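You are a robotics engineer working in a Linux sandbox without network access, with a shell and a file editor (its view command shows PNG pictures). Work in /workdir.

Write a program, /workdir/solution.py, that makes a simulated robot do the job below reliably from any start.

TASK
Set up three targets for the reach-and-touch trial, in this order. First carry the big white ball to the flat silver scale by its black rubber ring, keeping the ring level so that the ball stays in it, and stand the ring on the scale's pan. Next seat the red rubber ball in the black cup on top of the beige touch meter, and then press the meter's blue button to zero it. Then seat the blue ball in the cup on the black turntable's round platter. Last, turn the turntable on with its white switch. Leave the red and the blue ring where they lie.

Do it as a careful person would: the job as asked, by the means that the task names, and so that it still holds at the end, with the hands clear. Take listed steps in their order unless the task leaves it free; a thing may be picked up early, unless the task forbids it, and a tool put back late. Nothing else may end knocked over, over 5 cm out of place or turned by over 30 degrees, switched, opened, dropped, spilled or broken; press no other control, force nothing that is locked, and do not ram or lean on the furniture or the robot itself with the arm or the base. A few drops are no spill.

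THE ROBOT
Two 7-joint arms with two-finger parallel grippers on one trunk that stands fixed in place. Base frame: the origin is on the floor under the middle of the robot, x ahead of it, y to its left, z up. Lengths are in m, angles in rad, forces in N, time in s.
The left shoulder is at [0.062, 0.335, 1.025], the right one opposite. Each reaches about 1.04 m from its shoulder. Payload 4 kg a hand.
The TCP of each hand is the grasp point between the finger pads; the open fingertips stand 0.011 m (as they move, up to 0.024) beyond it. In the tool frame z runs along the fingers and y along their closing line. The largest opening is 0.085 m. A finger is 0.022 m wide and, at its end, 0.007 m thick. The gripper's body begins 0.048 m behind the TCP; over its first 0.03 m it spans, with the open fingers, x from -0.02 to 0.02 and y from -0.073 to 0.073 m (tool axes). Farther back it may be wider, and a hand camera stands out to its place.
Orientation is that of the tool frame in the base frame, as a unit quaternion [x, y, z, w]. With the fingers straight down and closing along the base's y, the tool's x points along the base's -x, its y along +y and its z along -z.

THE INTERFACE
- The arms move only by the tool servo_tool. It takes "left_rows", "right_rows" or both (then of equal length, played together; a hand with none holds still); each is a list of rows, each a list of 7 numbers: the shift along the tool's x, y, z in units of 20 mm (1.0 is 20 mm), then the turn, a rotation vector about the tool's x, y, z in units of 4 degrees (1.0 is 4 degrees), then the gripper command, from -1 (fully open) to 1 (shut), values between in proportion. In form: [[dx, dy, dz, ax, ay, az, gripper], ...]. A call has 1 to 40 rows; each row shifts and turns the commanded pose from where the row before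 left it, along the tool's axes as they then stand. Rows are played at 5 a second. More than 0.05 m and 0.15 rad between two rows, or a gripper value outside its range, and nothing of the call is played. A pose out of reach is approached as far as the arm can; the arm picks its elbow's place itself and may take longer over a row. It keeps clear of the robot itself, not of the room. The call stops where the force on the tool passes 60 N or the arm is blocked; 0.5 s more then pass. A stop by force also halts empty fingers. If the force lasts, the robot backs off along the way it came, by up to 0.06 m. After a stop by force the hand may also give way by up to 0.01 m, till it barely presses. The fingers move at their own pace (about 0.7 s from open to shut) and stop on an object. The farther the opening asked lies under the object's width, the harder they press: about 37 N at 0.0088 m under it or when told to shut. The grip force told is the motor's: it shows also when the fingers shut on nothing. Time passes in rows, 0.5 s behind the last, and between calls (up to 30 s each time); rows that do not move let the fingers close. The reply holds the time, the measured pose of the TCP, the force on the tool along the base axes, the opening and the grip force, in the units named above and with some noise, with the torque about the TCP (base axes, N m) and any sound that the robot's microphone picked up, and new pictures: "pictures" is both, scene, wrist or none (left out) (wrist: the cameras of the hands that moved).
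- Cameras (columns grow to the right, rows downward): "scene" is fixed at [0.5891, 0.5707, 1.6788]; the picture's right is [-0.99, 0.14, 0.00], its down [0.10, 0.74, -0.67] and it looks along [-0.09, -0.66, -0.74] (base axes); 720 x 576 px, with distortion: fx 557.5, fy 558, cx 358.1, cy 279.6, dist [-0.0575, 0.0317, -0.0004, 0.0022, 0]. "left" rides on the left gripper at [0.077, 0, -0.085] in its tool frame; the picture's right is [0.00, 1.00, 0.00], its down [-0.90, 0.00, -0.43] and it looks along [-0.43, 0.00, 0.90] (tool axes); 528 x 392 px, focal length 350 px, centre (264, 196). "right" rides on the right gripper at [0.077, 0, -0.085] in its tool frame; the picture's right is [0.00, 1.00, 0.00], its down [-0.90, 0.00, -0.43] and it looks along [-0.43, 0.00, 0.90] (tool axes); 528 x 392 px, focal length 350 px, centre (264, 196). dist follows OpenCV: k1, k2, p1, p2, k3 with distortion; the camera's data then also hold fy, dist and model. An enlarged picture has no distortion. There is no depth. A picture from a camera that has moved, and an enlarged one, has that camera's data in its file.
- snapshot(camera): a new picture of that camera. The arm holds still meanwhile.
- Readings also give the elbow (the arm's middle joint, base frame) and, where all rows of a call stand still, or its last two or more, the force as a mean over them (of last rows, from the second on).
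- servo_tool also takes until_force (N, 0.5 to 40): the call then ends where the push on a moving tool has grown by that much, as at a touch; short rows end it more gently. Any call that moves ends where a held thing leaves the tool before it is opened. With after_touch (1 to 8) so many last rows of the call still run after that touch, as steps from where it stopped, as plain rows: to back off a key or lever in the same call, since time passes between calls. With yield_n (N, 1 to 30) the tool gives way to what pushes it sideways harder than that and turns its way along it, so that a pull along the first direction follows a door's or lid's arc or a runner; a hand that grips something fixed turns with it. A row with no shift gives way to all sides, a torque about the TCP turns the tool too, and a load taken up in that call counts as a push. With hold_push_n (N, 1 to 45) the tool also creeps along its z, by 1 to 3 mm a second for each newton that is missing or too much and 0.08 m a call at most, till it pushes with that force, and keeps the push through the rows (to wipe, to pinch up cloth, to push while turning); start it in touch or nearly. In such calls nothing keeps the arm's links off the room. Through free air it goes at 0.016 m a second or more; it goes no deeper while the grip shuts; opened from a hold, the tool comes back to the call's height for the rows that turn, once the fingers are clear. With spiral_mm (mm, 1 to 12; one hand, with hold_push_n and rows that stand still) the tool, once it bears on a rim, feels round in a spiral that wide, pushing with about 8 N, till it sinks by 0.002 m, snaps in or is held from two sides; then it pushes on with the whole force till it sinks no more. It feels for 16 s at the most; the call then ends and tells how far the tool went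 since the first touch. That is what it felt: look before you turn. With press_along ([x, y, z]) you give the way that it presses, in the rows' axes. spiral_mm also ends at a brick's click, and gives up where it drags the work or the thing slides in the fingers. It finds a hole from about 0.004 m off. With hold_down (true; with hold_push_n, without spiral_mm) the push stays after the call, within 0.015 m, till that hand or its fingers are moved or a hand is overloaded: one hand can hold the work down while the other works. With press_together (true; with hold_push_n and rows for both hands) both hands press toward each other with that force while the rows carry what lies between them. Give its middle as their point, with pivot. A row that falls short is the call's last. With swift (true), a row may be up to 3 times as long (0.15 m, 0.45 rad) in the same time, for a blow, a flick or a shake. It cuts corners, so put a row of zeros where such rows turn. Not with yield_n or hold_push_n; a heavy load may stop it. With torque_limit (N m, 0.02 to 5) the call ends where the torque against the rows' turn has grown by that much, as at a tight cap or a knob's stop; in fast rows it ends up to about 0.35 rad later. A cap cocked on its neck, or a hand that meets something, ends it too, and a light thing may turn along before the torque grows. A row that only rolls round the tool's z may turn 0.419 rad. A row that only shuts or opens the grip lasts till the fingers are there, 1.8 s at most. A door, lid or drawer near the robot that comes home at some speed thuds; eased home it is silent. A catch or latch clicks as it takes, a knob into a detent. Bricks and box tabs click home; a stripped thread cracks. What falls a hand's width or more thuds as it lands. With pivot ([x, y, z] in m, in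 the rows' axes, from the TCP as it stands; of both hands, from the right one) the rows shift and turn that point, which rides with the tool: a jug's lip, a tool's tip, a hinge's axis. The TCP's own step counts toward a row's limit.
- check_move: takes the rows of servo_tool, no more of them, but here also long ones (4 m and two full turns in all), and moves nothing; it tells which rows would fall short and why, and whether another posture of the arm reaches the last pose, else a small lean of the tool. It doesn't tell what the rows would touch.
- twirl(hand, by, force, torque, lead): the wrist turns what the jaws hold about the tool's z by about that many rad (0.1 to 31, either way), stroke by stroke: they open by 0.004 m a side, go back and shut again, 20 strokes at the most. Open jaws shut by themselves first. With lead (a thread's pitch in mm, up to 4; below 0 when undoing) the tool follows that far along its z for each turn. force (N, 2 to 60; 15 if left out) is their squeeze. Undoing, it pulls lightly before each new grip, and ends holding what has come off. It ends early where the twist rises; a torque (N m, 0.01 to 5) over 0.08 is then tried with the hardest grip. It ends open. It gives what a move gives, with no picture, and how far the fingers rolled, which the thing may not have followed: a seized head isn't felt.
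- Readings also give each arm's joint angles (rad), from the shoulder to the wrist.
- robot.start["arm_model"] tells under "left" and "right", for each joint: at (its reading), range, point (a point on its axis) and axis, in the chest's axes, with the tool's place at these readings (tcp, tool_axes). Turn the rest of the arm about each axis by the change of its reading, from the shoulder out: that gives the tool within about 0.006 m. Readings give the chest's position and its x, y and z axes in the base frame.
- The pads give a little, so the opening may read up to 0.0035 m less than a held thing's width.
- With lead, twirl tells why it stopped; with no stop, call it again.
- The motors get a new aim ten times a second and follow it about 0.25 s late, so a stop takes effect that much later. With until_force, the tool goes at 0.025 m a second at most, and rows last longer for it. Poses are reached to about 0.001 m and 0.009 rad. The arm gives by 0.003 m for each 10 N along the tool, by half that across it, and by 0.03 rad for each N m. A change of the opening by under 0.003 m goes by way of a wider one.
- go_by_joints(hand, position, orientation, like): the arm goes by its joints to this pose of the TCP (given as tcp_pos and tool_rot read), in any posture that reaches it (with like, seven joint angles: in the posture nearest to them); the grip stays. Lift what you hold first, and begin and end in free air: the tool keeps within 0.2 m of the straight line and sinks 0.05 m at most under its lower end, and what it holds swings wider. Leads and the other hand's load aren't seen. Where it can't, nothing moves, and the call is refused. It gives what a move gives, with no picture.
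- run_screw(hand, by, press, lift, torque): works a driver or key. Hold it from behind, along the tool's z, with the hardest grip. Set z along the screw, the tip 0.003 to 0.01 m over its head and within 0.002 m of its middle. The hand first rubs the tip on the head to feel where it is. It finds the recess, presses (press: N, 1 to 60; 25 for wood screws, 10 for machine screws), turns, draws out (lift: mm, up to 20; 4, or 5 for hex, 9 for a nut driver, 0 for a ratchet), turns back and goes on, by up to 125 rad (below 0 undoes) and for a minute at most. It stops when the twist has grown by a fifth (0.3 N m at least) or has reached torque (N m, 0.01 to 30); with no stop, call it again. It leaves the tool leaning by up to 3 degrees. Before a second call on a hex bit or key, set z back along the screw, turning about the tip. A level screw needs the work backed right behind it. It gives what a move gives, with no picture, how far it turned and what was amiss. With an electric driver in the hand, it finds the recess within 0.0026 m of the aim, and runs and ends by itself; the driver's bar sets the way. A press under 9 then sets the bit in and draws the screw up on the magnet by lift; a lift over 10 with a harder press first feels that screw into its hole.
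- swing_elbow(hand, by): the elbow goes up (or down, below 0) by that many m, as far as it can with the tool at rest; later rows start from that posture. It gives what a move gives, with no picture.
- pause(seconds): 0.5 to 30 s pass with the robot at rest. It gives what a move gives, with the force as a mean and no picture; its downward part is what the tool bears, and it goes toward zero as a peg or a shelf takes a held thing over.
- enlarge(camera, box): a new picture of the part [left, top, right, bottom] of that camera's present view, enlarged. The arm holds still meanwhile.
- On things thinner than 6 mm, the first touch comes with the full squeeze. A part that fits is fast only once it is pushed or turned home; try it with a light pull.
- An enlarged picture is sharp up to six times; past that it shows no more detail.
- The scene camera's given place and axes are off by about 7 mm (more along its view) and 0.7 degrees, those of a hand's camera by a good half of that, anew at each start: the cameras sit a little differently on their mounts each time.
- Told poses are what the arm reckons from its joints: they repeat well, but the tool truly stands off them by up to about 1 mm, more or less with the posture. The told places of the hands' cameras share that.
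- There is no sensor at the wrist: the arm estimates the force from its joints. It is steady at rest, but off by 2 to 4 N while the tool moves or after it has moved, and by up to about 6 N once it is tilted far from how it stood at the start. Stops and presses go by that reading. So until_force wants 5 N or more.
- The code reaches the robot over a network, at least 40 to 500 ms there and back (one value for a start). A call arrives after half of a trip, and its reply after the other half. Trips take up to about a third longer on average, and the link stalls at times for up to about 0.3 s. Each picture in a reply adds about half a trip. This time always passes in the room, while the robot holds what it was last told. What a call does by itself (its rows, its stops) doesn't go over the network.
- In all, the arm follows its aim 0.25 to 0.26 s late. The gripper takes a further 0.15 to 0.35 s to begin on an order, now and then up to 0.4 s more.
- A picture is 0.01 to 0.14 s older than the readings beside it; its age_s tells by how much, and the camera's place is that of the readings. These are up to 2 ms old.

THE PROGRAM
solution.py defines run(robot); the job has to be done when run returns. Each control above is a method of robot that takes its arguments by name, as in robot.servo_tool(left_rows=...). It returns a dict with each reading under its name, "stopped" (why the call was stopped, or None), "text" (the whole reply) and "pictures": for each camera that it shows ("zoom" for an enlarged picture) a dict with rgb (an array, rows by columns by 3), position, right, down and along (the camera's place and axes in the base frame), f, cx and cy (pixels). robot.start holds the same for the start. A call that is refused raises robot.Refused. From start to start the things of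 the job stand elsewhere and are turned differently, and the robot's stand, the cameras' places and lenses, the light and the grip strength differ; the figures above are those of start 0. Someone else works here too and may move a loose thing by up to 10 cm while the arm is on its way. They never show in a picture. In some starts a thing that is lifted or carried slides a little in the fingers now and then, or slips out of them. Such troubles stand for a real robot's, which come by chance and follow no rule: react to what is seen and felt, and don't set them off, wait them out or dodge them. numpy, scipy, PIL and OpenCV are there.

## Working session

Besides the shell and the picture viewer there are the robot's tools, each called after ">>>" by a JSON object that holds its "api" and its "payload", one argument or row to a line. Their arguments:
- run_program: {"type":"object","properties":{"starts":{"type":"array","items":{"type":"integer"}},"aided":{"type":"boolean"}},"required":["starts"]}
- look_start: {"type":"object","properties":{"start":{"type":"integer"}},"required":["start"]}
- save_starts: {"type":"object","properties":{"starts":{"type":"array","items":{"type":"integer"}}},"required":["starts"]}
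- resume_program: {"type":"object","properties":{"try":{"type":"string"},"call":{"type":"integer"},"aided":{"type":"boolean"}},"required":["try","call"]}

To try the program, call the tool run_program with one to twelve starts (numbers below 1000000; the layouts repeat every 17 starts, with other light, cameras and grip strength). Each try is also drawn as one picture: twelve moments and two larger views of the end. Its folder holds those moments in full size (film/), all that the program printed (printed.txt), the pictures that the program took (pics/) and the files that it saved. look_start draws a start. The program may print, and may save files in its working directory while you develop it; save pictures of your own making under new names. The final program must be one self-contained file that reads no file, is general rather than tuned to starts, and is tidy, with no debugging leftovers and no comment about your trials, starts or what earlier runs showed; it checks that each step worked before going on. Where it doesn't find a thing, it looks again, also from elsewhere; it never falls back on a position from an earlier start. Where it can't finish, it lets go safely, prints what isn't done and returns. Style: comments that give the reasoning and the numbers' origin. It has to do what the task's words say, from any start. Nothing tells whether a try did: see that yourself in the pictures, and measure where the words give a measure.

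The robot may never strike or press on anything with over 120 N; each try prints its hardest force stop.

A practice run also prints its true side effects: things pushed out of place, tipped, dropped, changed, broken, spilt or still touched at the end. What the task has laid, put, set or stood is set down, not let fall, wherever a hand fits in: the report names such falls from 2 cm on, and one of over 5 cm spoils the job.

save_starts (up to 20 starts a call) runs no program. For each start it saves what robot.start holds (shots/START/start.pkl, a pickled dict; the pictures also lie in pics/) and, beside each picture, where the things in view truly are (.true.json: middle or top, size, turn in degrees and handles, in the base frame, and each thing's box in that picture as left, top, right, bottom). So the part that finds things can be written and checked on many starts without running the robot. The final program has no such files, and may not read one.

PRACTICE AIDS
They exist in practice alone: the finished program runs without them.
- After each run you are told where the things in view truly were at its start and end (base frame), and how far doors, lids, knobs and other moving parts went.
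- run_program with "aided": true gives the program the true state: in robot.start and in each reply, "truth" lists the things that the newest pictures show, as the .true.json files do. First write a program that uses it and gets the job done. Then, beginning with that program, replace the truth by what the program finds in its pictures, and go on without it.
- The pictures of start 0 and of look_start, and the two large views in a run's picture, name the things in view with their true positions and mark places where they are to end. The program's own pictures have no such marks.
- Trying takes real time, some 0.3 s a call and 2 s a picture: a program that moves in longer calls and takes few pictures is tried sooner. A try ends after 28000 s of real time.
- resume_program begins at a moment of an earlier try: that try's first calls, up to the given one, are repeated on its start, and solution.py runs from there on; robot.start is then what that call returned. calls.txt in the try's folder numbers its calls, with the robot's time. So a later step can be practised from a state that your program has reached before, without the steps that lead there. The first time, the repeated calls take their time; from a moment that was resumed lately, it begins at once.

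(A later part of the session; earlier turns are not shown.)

View /workdir/dev/m0.png

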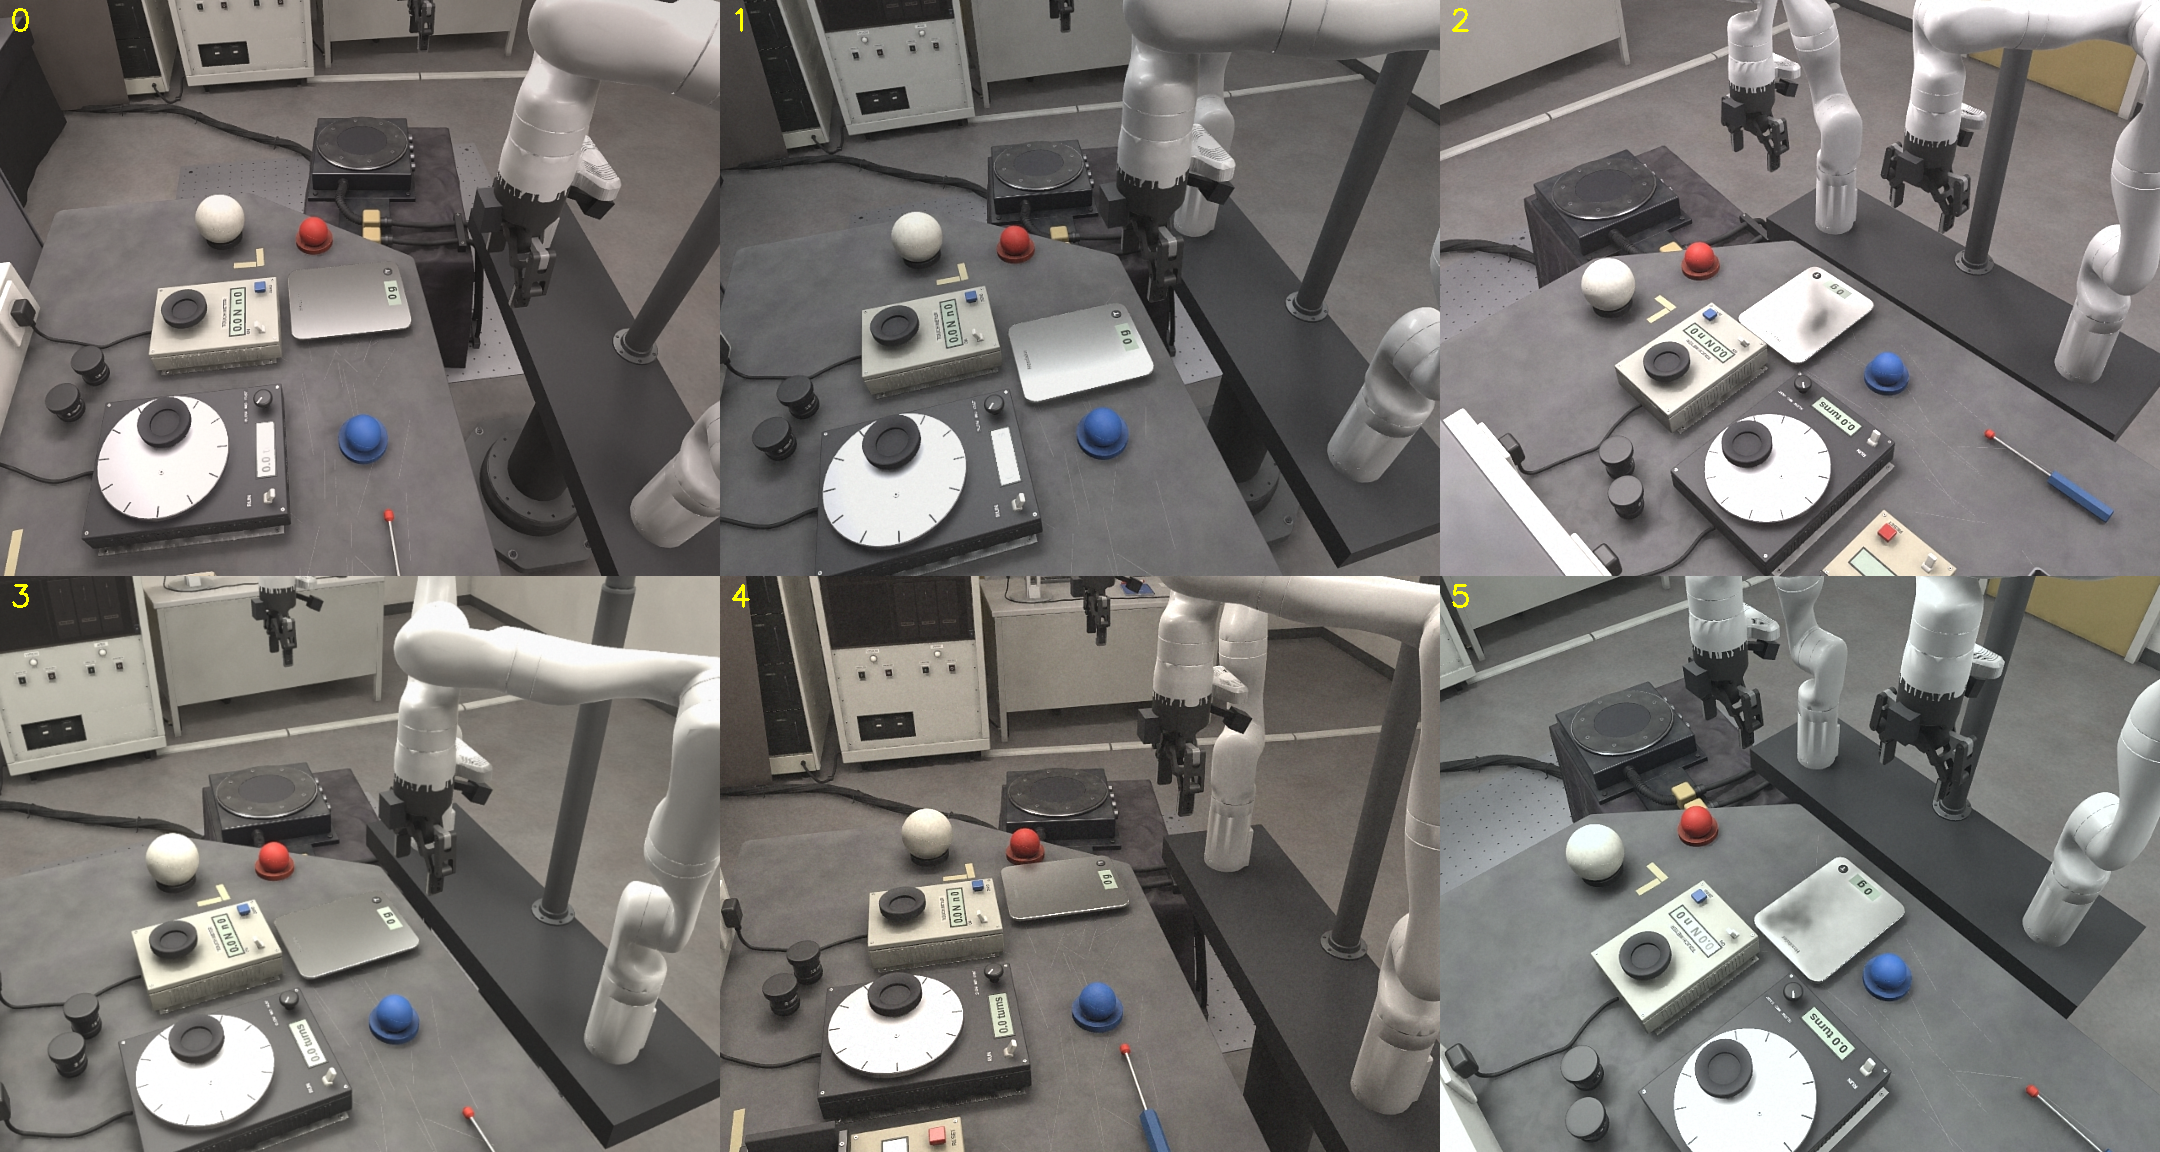

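View /workdir/dev/m1.png

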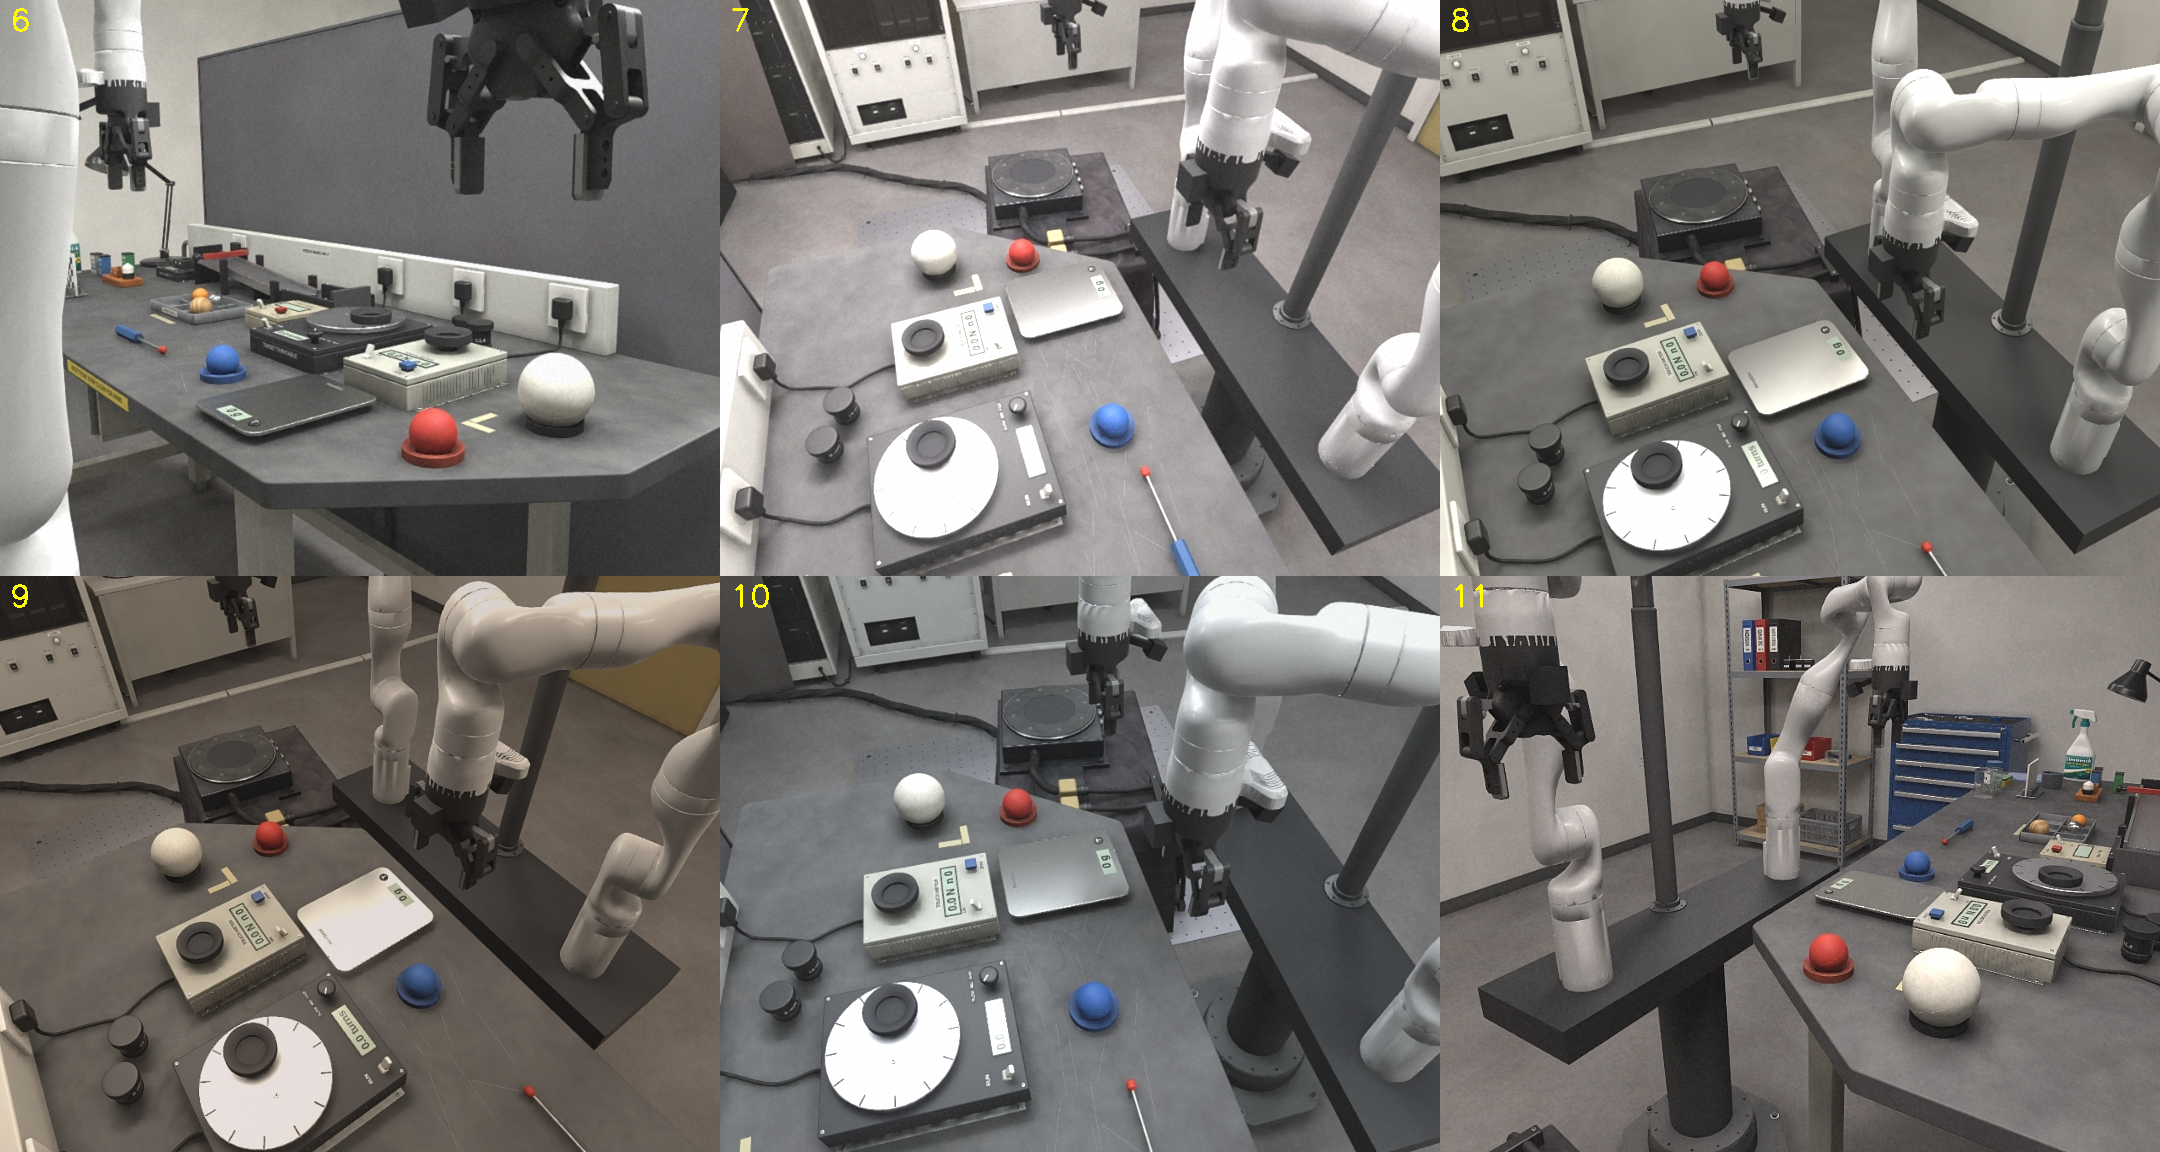

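View /workdir/dev/m2.png

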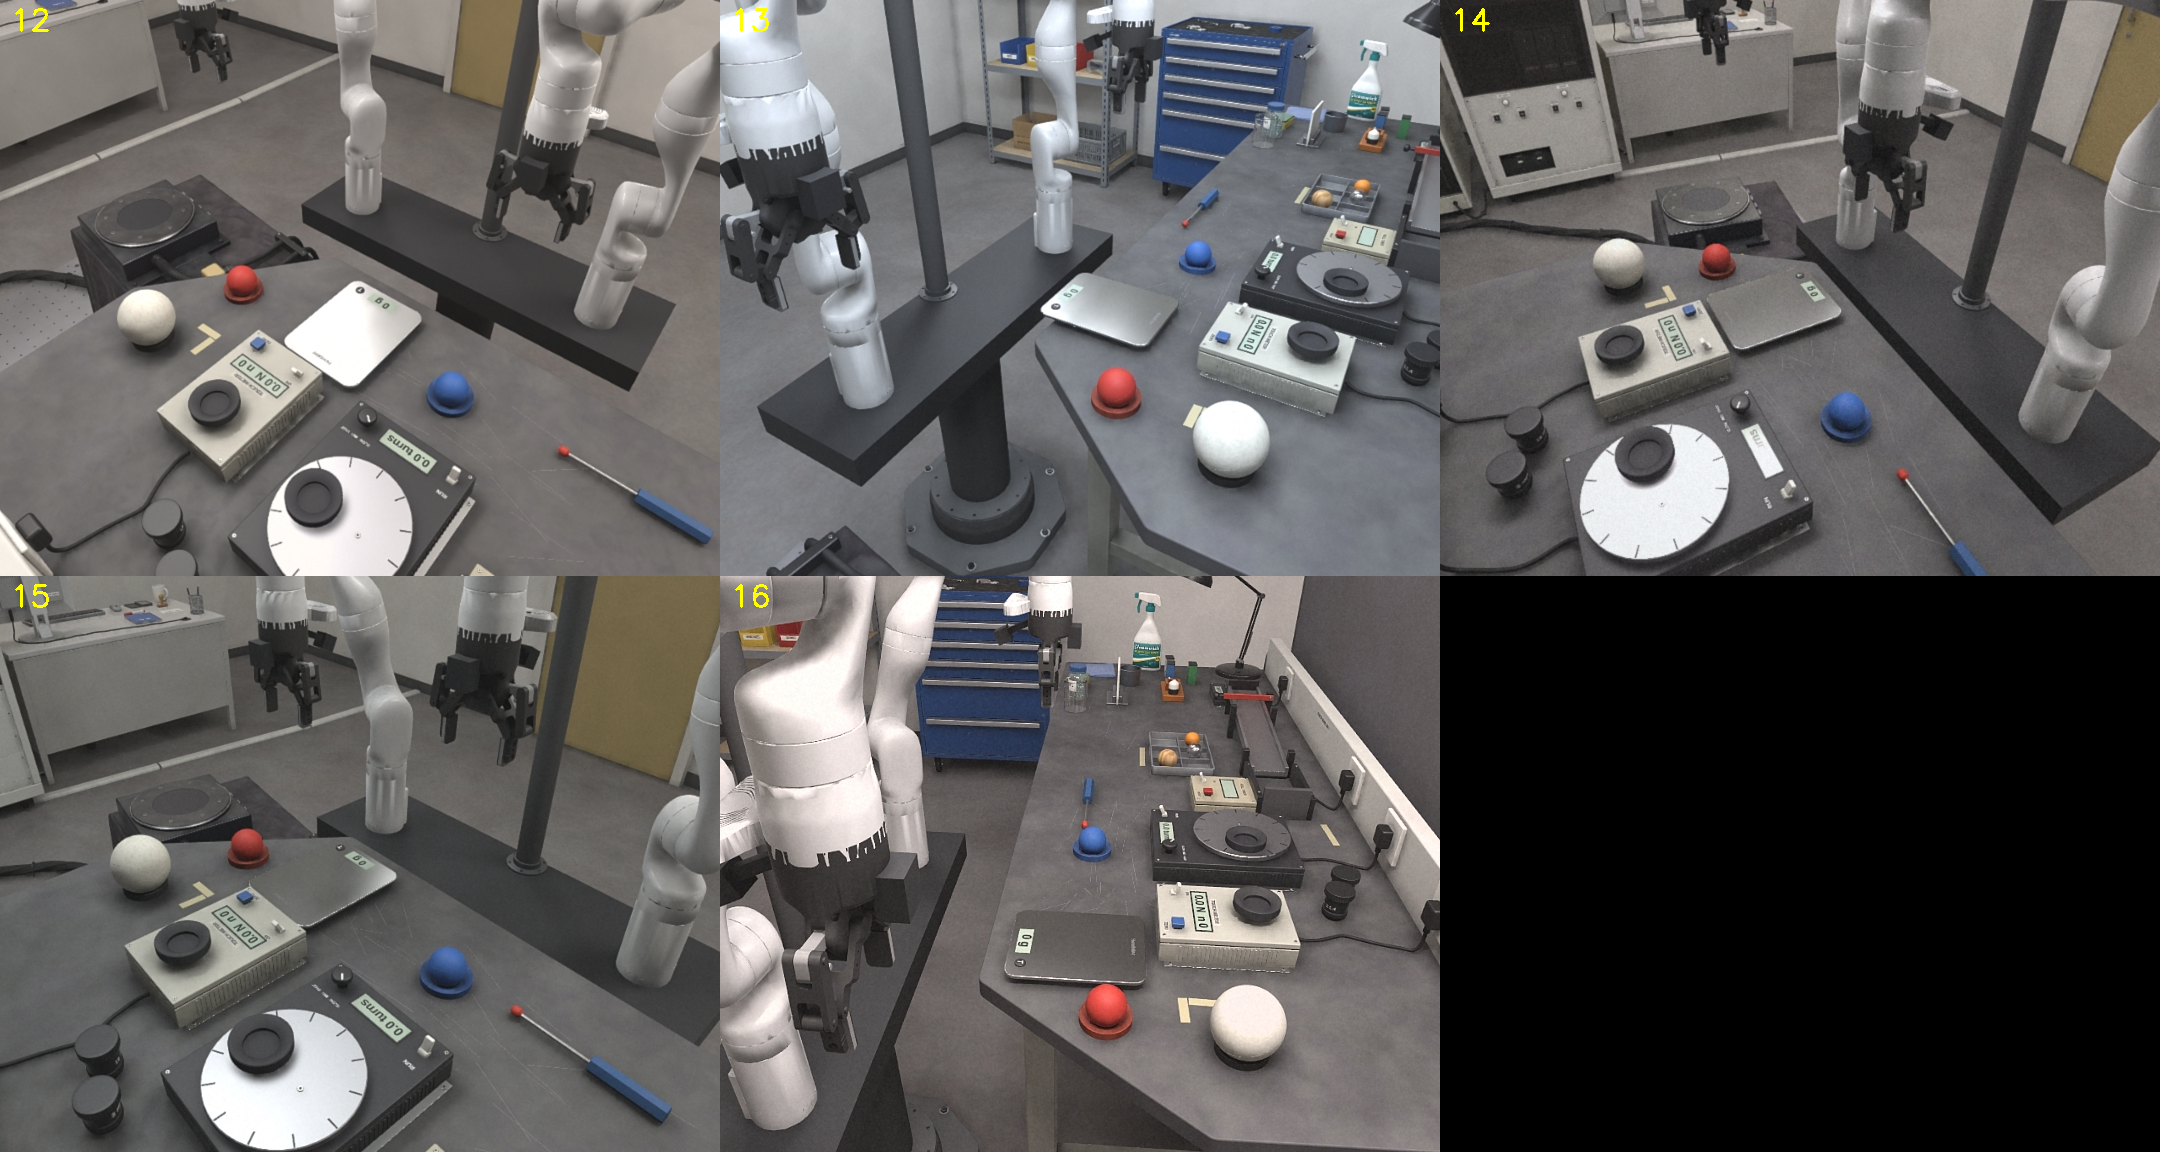

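```bash
cd /workdir; cat > dev/lib0.py <<'E'
import numpy as np, cv2, pickle, time
from scipy.spatial.transform import Rotation as Rot
np.set_printoptions(precision=4, suppress=True, linewidth=160)
def toolR(yaw, pitch):
    """fingers point toward yaw, pitch under level; camera up. pitch 90, yaw 0 -> tool x = +x base"""
    y,p=np.radians(yaw),np.radians(pitch)
    z=np.array([np.cos(y)*np.cos(p),np.sin(y)*np.cos(p),-np.sin(p)])
    x=np.array([np.cos(y)*np.sin(p),np.sin(y)*np.sin(p),np.cos(p)])
    return np.column_stack([x,np.cross(z,x),z])
class Arm:
    def __init__(s,robot,hand):
        s.r=robot;s.h=hand;s.last=robot.start;s.grip=-1.0
        if s.last[hand+'_width']<0.083: s.grip=1.0
    @property
    def p(s): return np.array(s.last[s.h+'_tcp_pos'])
    @property
    def R(s): return Rot.from_quat(s.last[s.h+'_tool_rot']).as_matrix()
    def rows(s,way,step=0.04,ang=0.12):
        p,R=s.p,s.R;out=[]
        for q,Q in way:
            q=np.array(q,float);Q=R if Q is None else Q
            rv=Rot.from_matrix(R.T@Q).as_rotvec()
            n=max(1,int(np.ceil(max(np.linalg.norm(q-p)/step,np.linalg.norm(rv)/ang))))
            d=(q-p)/n;dR=Rot.from_rotvec(rv/n).as_matrix()
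            for i in range(n):
                out.append([*(R.T@d/0.02),*(np.degrees(rv/n)/4),s.grip]);R=R@dR
            p=q
        return [[float(v) for v in r] for r in out]
    def play(s,rows,**kw):
        for i in range(0,len(rows),40):
            k=dict(kw)
            if i+40<len(rows):k.pop('pictures',None)
            s.last=s.r.servo_tool(**{s.h+'_rows':rows[i:i+40]},**k)
            if s.last['stopped']: print('STOP',s.last['stopped']);break
        return s.last
    def go(s,p,R=None,step=0.04,ang=0.12,**kw):
        s.play(s.rows([(p,R)],step,ang),**kw)
        e=s.p-np.array(p)
        print(s.h,'go',np.array(p),'err mm',(e*1000).round(1),'rot',None if R is None else np.degrees(Rot.from_matrix(s.R@R.T).as_rotvec()).round(2),'F',s.last[s.h+'_contact_force'],'w',s.last[s.h+'_width'],'t',s.last['time'])
        return s.last
    def setgrip(s,g,**kw):
        s.grip=g
        s.play([[0,0,0,0,0,0,g]],**kw)
        print(s.h,'grip',g,'w',s.last[s.h+'_width'],'gf',s.last[s.h+'_grasp_force'],'F',s.last[s.h+'_contact_force'])
        return s.last
def project(pic,P):
    P=np.atleast_2d(P)-pic['position']
    x=P@pic['right']/(P@pic['along']);y=P@pic['down']/(P@pic['along'])
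    if 'dist' in pic:
        k1,k2,p1,p2,k3=pic['dist'];r=x*x+y*y;g=1+k1*r+k2*r*r+k3*r**3
        x,y=x*g+2*p1*x*y+p2*(r+2*x*x),y*g+p1*(r+2*y*y)+2*p2*x*y
    return np.column_stack([pic['cx']+pic['f']*x,pic['cy']+pic.get('fy',pic['f'])*y])
def zoom(robot,P,half=60):
    pic=robot.start['pictures']['scene'] if 'scene' in robot.start.get('pictures',{}) else robot.snapshot(camera='scene')['pictures']['scene']
    u,v=project(pic,P)[0]
    u=min(max(u,half*1.25),719-half*1.25);v=min(max(v,half),575-half)
    return robot.enlarge(camera='scene',box=[int(u-half*1.25),int(v-half),int(u+half*1.25),int(v+half)])
E
cat > dev/e1.py <<'E'
def run(robot):
    import os
    print(os.getcwd(), os.listdir('.'))
    a=Arm(robot,'right')
    print(robot.start.keys()); print([t['name'] for t in robot.start['truth']] if isinstance(robot.start['truth'],list) else robot.start['truth'])
    r=robot.enlarge(camera='scene',box=[380,0,700,230]); print(r['text']); print({k:(v if k!='rgb' else v.shape) for k,v in r['pictures']['zoom'].items()})
    R0=a.R
    r=a.go([0.45,-0.5,1.10],R0); print(r['text'])
    a.go([0.45,-0.5,1.10],R0)
    a.go([0.5,-0.45,1.05],toolR(135,90),pictures='none')
    r=a.go([0.5,-0.45,1.05],toolR(110,90),pictures='scene')
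    zoom(robot,a.p+[0,0,0.08],130)
    r=a.go([0.5,-0.45,1.05],toolR(45,90),pictures='scene')
    zoom(robot,a.p+[0,0,0.08],130)
    print(r['text'])
    r=a.go([0.66,-0.37,0.95],toolR(45,30),pictures='both')
    print(r['text'])
    zoom(robot,a.p+[-.04,-.04,0.02],130)
    zoom(robot,[.76,-.27,.89],55)
    zoom(robot,[.57,-.23,.87],55)
E
cat dev/lib0.py dev/e1.py > solution.py
```

```text
(no output)
```

>>> {"api": "run_program", "payload": {
  "starts": [6],
  "aided": true
}}

```text
start 6: the program ran to its end; ended at 8 s after 12 calls; force stops 0; side effects: none; picture: runs/002_start6/film.png
truly, at the start (base frame, m): rubber ball ring middle [0.76, -0.27, 0.857], turned -90.0 degrees; bench scale pan top [0.538, 0.022, 0.868], turned -90.0 degrees; red ball middle [0.57, -0.23, 0.88], turned -90.0 degrees; touch meter seat top [0.81, -0.02, 0.917], turned -90.0 degrees; zero button middle [0.679, -0.065, 0.909], slid to -0.0 (shut 0.0, open 0.004); blue ball middle [0.53, 0.23, 0.878], turned -90.0 degrees; turntable cup top [0.825, 0.195, 0.914], turned -90.0 degrees; turntable switch middle [0.672, 0.32, 0.905], turned to -25.0 degrees (shut -25.0, open 25.0); rubber ball ring middle [0.53, 0.23, 0.857], turned -90.0 degrees; speed dial middle [0.678, 0.17, 0.91], turned to -50.0 degrees (shut -50.0, open 50.0); bench scale middle [0.52, 0.022, 0.859], turned -90.0 degrees; bench scale tare button middle [0.434, -0.033, 0.869], slid to -0.0 (shut 0.0, open 0.002)
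truly, at the end (base frame, m): rubber ball ring middle [0.76, -0.27, 0.857], turned -90.0 degrees; bench scale pan top [0.538, 0.022, 0.868], turned -90.0 degrees; red ball middle [0.57, -0.23, 0.88], turned -90.0 degrees; touch meter seat top [0.81, -0.02, 0.917], turned -90.0 degrees; zero button middle [0.679, -0.065, 0.909], slid to -0.0 (shut 0.0, open 0.004); blue ball middle [0.53, 0.23, 0.878], turned -90.0 degrees; turntable cup top [0.825, 0.195, 0.914], turned -90.0 degrees; turntable switch middle [0.672, 0.32, 0.905], turned to -25.0 degrees (shut -25.0, open 25.0); rubber ball ring middle [0.57, -0.23, 0.857], turned -90.0 degrees; white ball middle [0.76, -0.27, 0.902], turned -90.0 degrees; rubber ball ring middle [0.53, 0.23, 0.857], turned -90.0 degrees; speed dial middle [0.678, 0.17, 0.91], turned to -50.0 degrees (shut -50.0, open 50.0); bench scale middle [0.52, 0.022, 0.859], turned -90.0 degrees; bench scale tare button middle [0.434, -0.033, 0.869], slid to -0.0 (shut 0.0, open 0.002)
truly, parts that move: zero button slides from 0 (shut) to 4 (open) mm: -0 at the start, -0 to -0 on the way, -0 at the end; turntable switch turns from -25 (shut) to 25 (open) degrees: -25 at the start, -25 to -25 on the way, -25 at the end; speed dial turns from -50 (shut) to 50 (open) degrees: -50 at the start, -50 to -50 on the way, -50 at the end; bench scale tare button slides from 0 (shut) to 2 (open) mm: -0 at the start, -0 to -0 on the way, -0 at the end
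247]
chest axes: [[1.0, 0.0, 0.0], [0.0, 1.0, 0.0], [0.0, 0.0, 1.0]]
right go [ 0.45 -0.5   1.1 ] err mm [-0.5  0.4  0.8] rot [0. 0. 0.] F [0.0, -0.9, -0.3] w 0.0853 t 2.5
right go [ 0.5  -0.45  1.05] err mm [ 0.7  0.1 -0.1] rot [-0.09 -0.21 -0.03] F [0.3, -1.4, -0.7] w 0.0853 t 4.7
right go [ 0.5  -0.45  1.05] err mm [-1.5 -0.8 -1.1] rot [-0.1  -0.35  3.67] F [1.0, -1.5, -0.3] w 0.0853 t 6.0
right go [ 0.5  -0.45  1.05] err mm [-1.5 -0.8 -1.1] rot [-0.18 -0.21 68.26] F [1.0, -1.1, 0.0] w 0.0853 t 7.0
time: 7.0
left_tcp_pos: [0.3889, 0.2449, 1.1798]
left_tool_rot: [0.0, 1.0, 0.001, 0.0]
left_contact_force: [0.6, -0.1, 0.8]
left_moment: [0.16, 0.09, -0.12]
left_width: 0.0853
left_grasp_force: 0.1
left_joint angles: [-0.161, 0.089, -0.464, 1.347, 0.042, 1.714, 2.847]
left_elbow: [0.0931, 0.3419, 1.4441]
right_tcp_pos: [0.4985, -0.4508, 1.0489]
right_tool_rot: [0.55, 0.835, 0.001, 0.002]
right_contact_force: [1.0, -1.1, 0.0]
right_moment: [0.17, 0.29, 0.19]
right_width: 0.0853
right_grasp_force: 0.0
right_joint angles: [0.438, 1.079, 2.047, 1.442, -1.086, 2.049, -3.063]
right_elbow: [0.4049, -0.185, 1.2182]
right hand out of reach, approached as far as the arm can: row 1 (row 1: joint 6, 7 at its end (1 is at the shoulder); short by 0.001 m and 0.122 rad)
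right joints allow a turn about the tool's z of: [0.0, -6.283]
chest position: [-0.0001, 0.0001, 1.0247]
chest axes: [[1.0, 0.0, 0.0], [0.0, 1.0, 0.0], [0.0, 0.0, 1.0]]
right go [ 0.66 -0.37  0.95] err mm [-161.6  -81.4   97.7] rot [-62.19  11.41  61.24] F [1.9, -0.7, -0.2] w 0.0853 t 8.0
time: 8.0
left_tcp_pos: [0.3889, 0.2449, 1.1798]
left_tool_rot: [0.0, 1.0, 0.001, 0.0]
left_contact_force: [1.3, 0.8, 0.5]
left_moment: [-0.01, 0.18, -0.13]
left_width: 0.0853
left_grasp_force: 0.0
left_joint angles: [-0.161, 0.089, -0.464, 1.347, 0.042, 1.714, 2.847]
left_elbow: [0.0931, 0.3419, 1.4441]
right_tcp_pos: [0.4984, -0.4514, 1.0477]
right_tool_rot: [0.551, 0.835, 0.005, 0.002]
right_contact_force: [1.9, -0.7, -0.2]
right_moment: [0.11, 0.4, 0.26]
right_width: 0.0853
right_grasp_force: 0.0
right_joint angles: [0.436, 1.077, 2.042, 1.449, -1.089, 2.046, -3.058]
right_elbow: [0.4049, -0.1858, 1.2189]
right hand out of reach, approached as far as the arm can: row 1 (row 1: joint 6, 7 at its end (1 is at the shoulder); short by 0.015 m and 0.105 rad)
right joints allow a turn about the tool's z of: [0.0, -6.283]
chest position: [-0.0001, 0.0001, 1.0247]
chest axes: [[1.0, 0.0, 0.0], [0.0, 1.0, 0.0], [0.0, 0.0, 1.0]]
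```

```bash
cd /workdir; ls runs/002_start6 runs/002_start6/pics; head -c 2500 runs/002_start6/printed.txt; cat runs/002_start6/calls.txt; cat runs/002_start6/pics/*zoom*.json | head -c 600
```

```text
runs/002_start6:
calls.txt
film
film.png
pics
printed.txt
solution.py

runs/002_start6/pics:
000_left.json
000_left.png
000_right.json
000_right.png
000_scene.json
000_scene.png
001_zoom.json
001_zoom.png
005_scene.json
005_scene.png
006_zoom.json
006_zoom.png
007_scene.json
007_scene.png
008_zoom.json
008_zoom.png
009_right.json
009_right.png
009_scene.json
009_scene.png
010_zoom.json
010_zoom.png
011_zoom.json
011_zoom.png
012_zoom.json
012_zoom.png
/workdir/runs/002_start6 ['.link', 'solution.py', 'printed.txt', 'pics']
dict_keys(['stopped', 'text', 'time', 'left_tcp_pos', 'left_tool_rot', 'left_contact_force', 'left_moment', 'left_width', 'left_grasp_force', 'left_joint angles', 'left_elbow', 'right_tcp_pos', 'right_tool_rot', 'right_contact_force', 'right_moment', 'right_width', 'right_grasp_force', 'right_joint angles', 'right_elbow', 'chest position', 'chest axes', 'truth', 'pictures', 'arm_model'])
['rubber ball ring', 'bench scale pan', 'red ball', 'touch meter seat', 'zero button', 'blue ball', 'turntable cup', 'turntable switch', 'rubber ball ring', 'speed dial', 'bench scale', 'bench scale tare button']
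2.22 times; it has an f, cx and cy of its own
{'position': array([-0.0406, -0.8425,  1.2091]), 'right': array([ 0.7874, -0.6164,  0.    ]), 'down': array([-0.101 , -0.129 , -0.9865]), 'along': array([ 0.6081,  0.7768, -0.1638]), 'f': 1642.9, 'cx': -48.6, 'cy': 658.6, 'age_s': 0.017, 'rgb': (579, 720, 3)}
right go [ 0.45 -0.5   1.1 ] err mm [ 0.5 -0.1 -0.7] rot [0.   0.23 0.  ] F [-1.3, -0.4, 0.7] w 0.0853 t 1.7
time: 1.7
left_tcp_pos: [0.3888, 0.2449, 1.1799]
left_tool_rot: [0.0, 1.0, 0.001, 0.0]
left_contact_force: [0.4, -0.1, 1.2]
left_moment: [0.17, 0.08, -0.09]
left_width: 0.0853
left_grasp_force: 0.0
left_joint angles: [-0.161, 0.089, -0.464, 1.347, 0.042, 1.714, 2.847]
left_elbow: [0.0931, 0.3419, 1.4441]
right_tcp_pos: [0.4505, -0.5001, 1.0993]
right_tool_rot: [0.0, 1.0, 0.0, -0.002]
right_contact_force: [-1.3, -0.4, 0.7]
right_moment: [0.12, -0.06, 0.04]
right_width: 0.0853
right_grasp_force: 0.0
right_joint angles: [-0.044, 0.284, 0.517, 1.381, -0.138, 1.515, -2.592]
right_elbow: [0.1809, -0.3411, 1.428]
right joints allow a turn about the tool's z of: [0.524, -5.934]
chest position: [-0.0001, 0.0001, 1.0247]
chest axes: [[1.0, 0.0, 0.0], [0.0, 1.0, 0.0], [0.0, 0.0, 1.0]]
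right go [ 0.45 -0.5   1.1 ] err mm [-0.5  0.4  0.8] rot [0. 0. 0.] F [0.0, -0.9, -0.3] w 0.0853 t 2.5
right go [ 0.5  -0.45  1.05] err mm [ 0.7  0.1 -0.1] rot [-0.09 -0.21 -0.03] F [0.3, -1.4, -0.7] w 0.0853 t 4.7
right go [ 0.5  -0.45  1.05] err mm [-1.5 -0.8 -1.1] rot [-0.1  -0.35  3.67] F [1.0, -1.5, -0.3] w 0.0853 t 6.0
right go [ 0.5  -0.45  1.05] err mm [-1.5 -0.8 -1.1] rot [-0.18 -0.21 68.26] F [1.0, -1.1, 0.0] w 0.0853 t 7.0
time: 7.0
left_tcp_pos: [0.3889, 0.2449, 1.1798]
left_tool_rot: [0.0, 1.0, 0.001, 0.0]
left_contact_force: [0.6, -0.1, 0.8]
left_moment: [0.16, 0.09, -0.12]
left_width: 0.0853
left_gras1 0.1 s enlarge
2 1.7 s servo_tool
3 2.5 s servo_tool
4 4.7 s servo_tool
5 6.0 s servo_tool
6 6.2 s enlarge
7 7.0 s servo_tool
8 7.1 s enlarge
9 8.0 s servo_tool
10 8.1 s enlarge
11 8.3 s enlarge
12 8.4 s enlarge
{"position": [-0.0406, -0.8425, 1.2091], "right": [0.7874, -0.6164, 0.0], "down": [-0.101, -0.129, -0.9865], "along": [0.6081, 0.7768, -0.1638], "f": 1642.9, "cx": -48.6, "cy": 658.6, "age_s": 0.017}{"position": [-0.0406, -0.8425, 1.2091], "right": [0.7874, -0.6164, 0.0], "down": [-0.101, -0.129, -0.9865], "along": [0.6081, 0.7768, -0.1638], "f": 1621.4, "cx": -78.6, "cy": 356.8, "age_s": 0.04}{"position": [-0.0406, -0.8425, 1.2091], "right": [0.7874, -0.6164, 0.0], "down": [-0.101, -0.129, -0.9865], "along": [0.6081, 0.7768, -0.1638], "f": 1621.4, "cx": -78.6, "cy": 356.8, "age_s": 0.023}{"po
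```

```bash
cd /workdir; cat > dev/tile.py <<'E'
import sys, cv2, numpy as np
out=sys.argv[1]; cols=int(sys.argv[2]); w=int(sys.argv[3]); fs=sys.argv[4:]
ims=[]
for f in fs:
    im=cv2.imread(f); h=int(round(im.shape[0]*w/im.shape[1])); im=cv2.resize(im,(w,h),interpolation=cv2.INTER_AREA if w<im.shape[1] else cv2.INTER_CUBIC)
    cv2.putText(im,'/'.join(f.split('/')[-3::2])[:-4],(4,14),0,0.45,(0,255,255),1); ims.append(im)
H=max(i.shape[0] for i in ims)
ims=[np.pad(i,((0,H-i.shape[0]),(0,0),(0,0))) for i in ims]
while len(ims)%cols: ims.append(ims[0]*0)
cv2.imwrite(out,np.vstack([np.hstack(ims[i:i+cols]) for i in range(0,len(ims),cols)]))
E
P=runs/002_start6/pics; python3 dev/tile.py dev/v.png 2 720 $P/001_zoom.png $P/006_zoom.png $P/011_zoom.png $P/012_zoom.png
```

```text
(no output)
```

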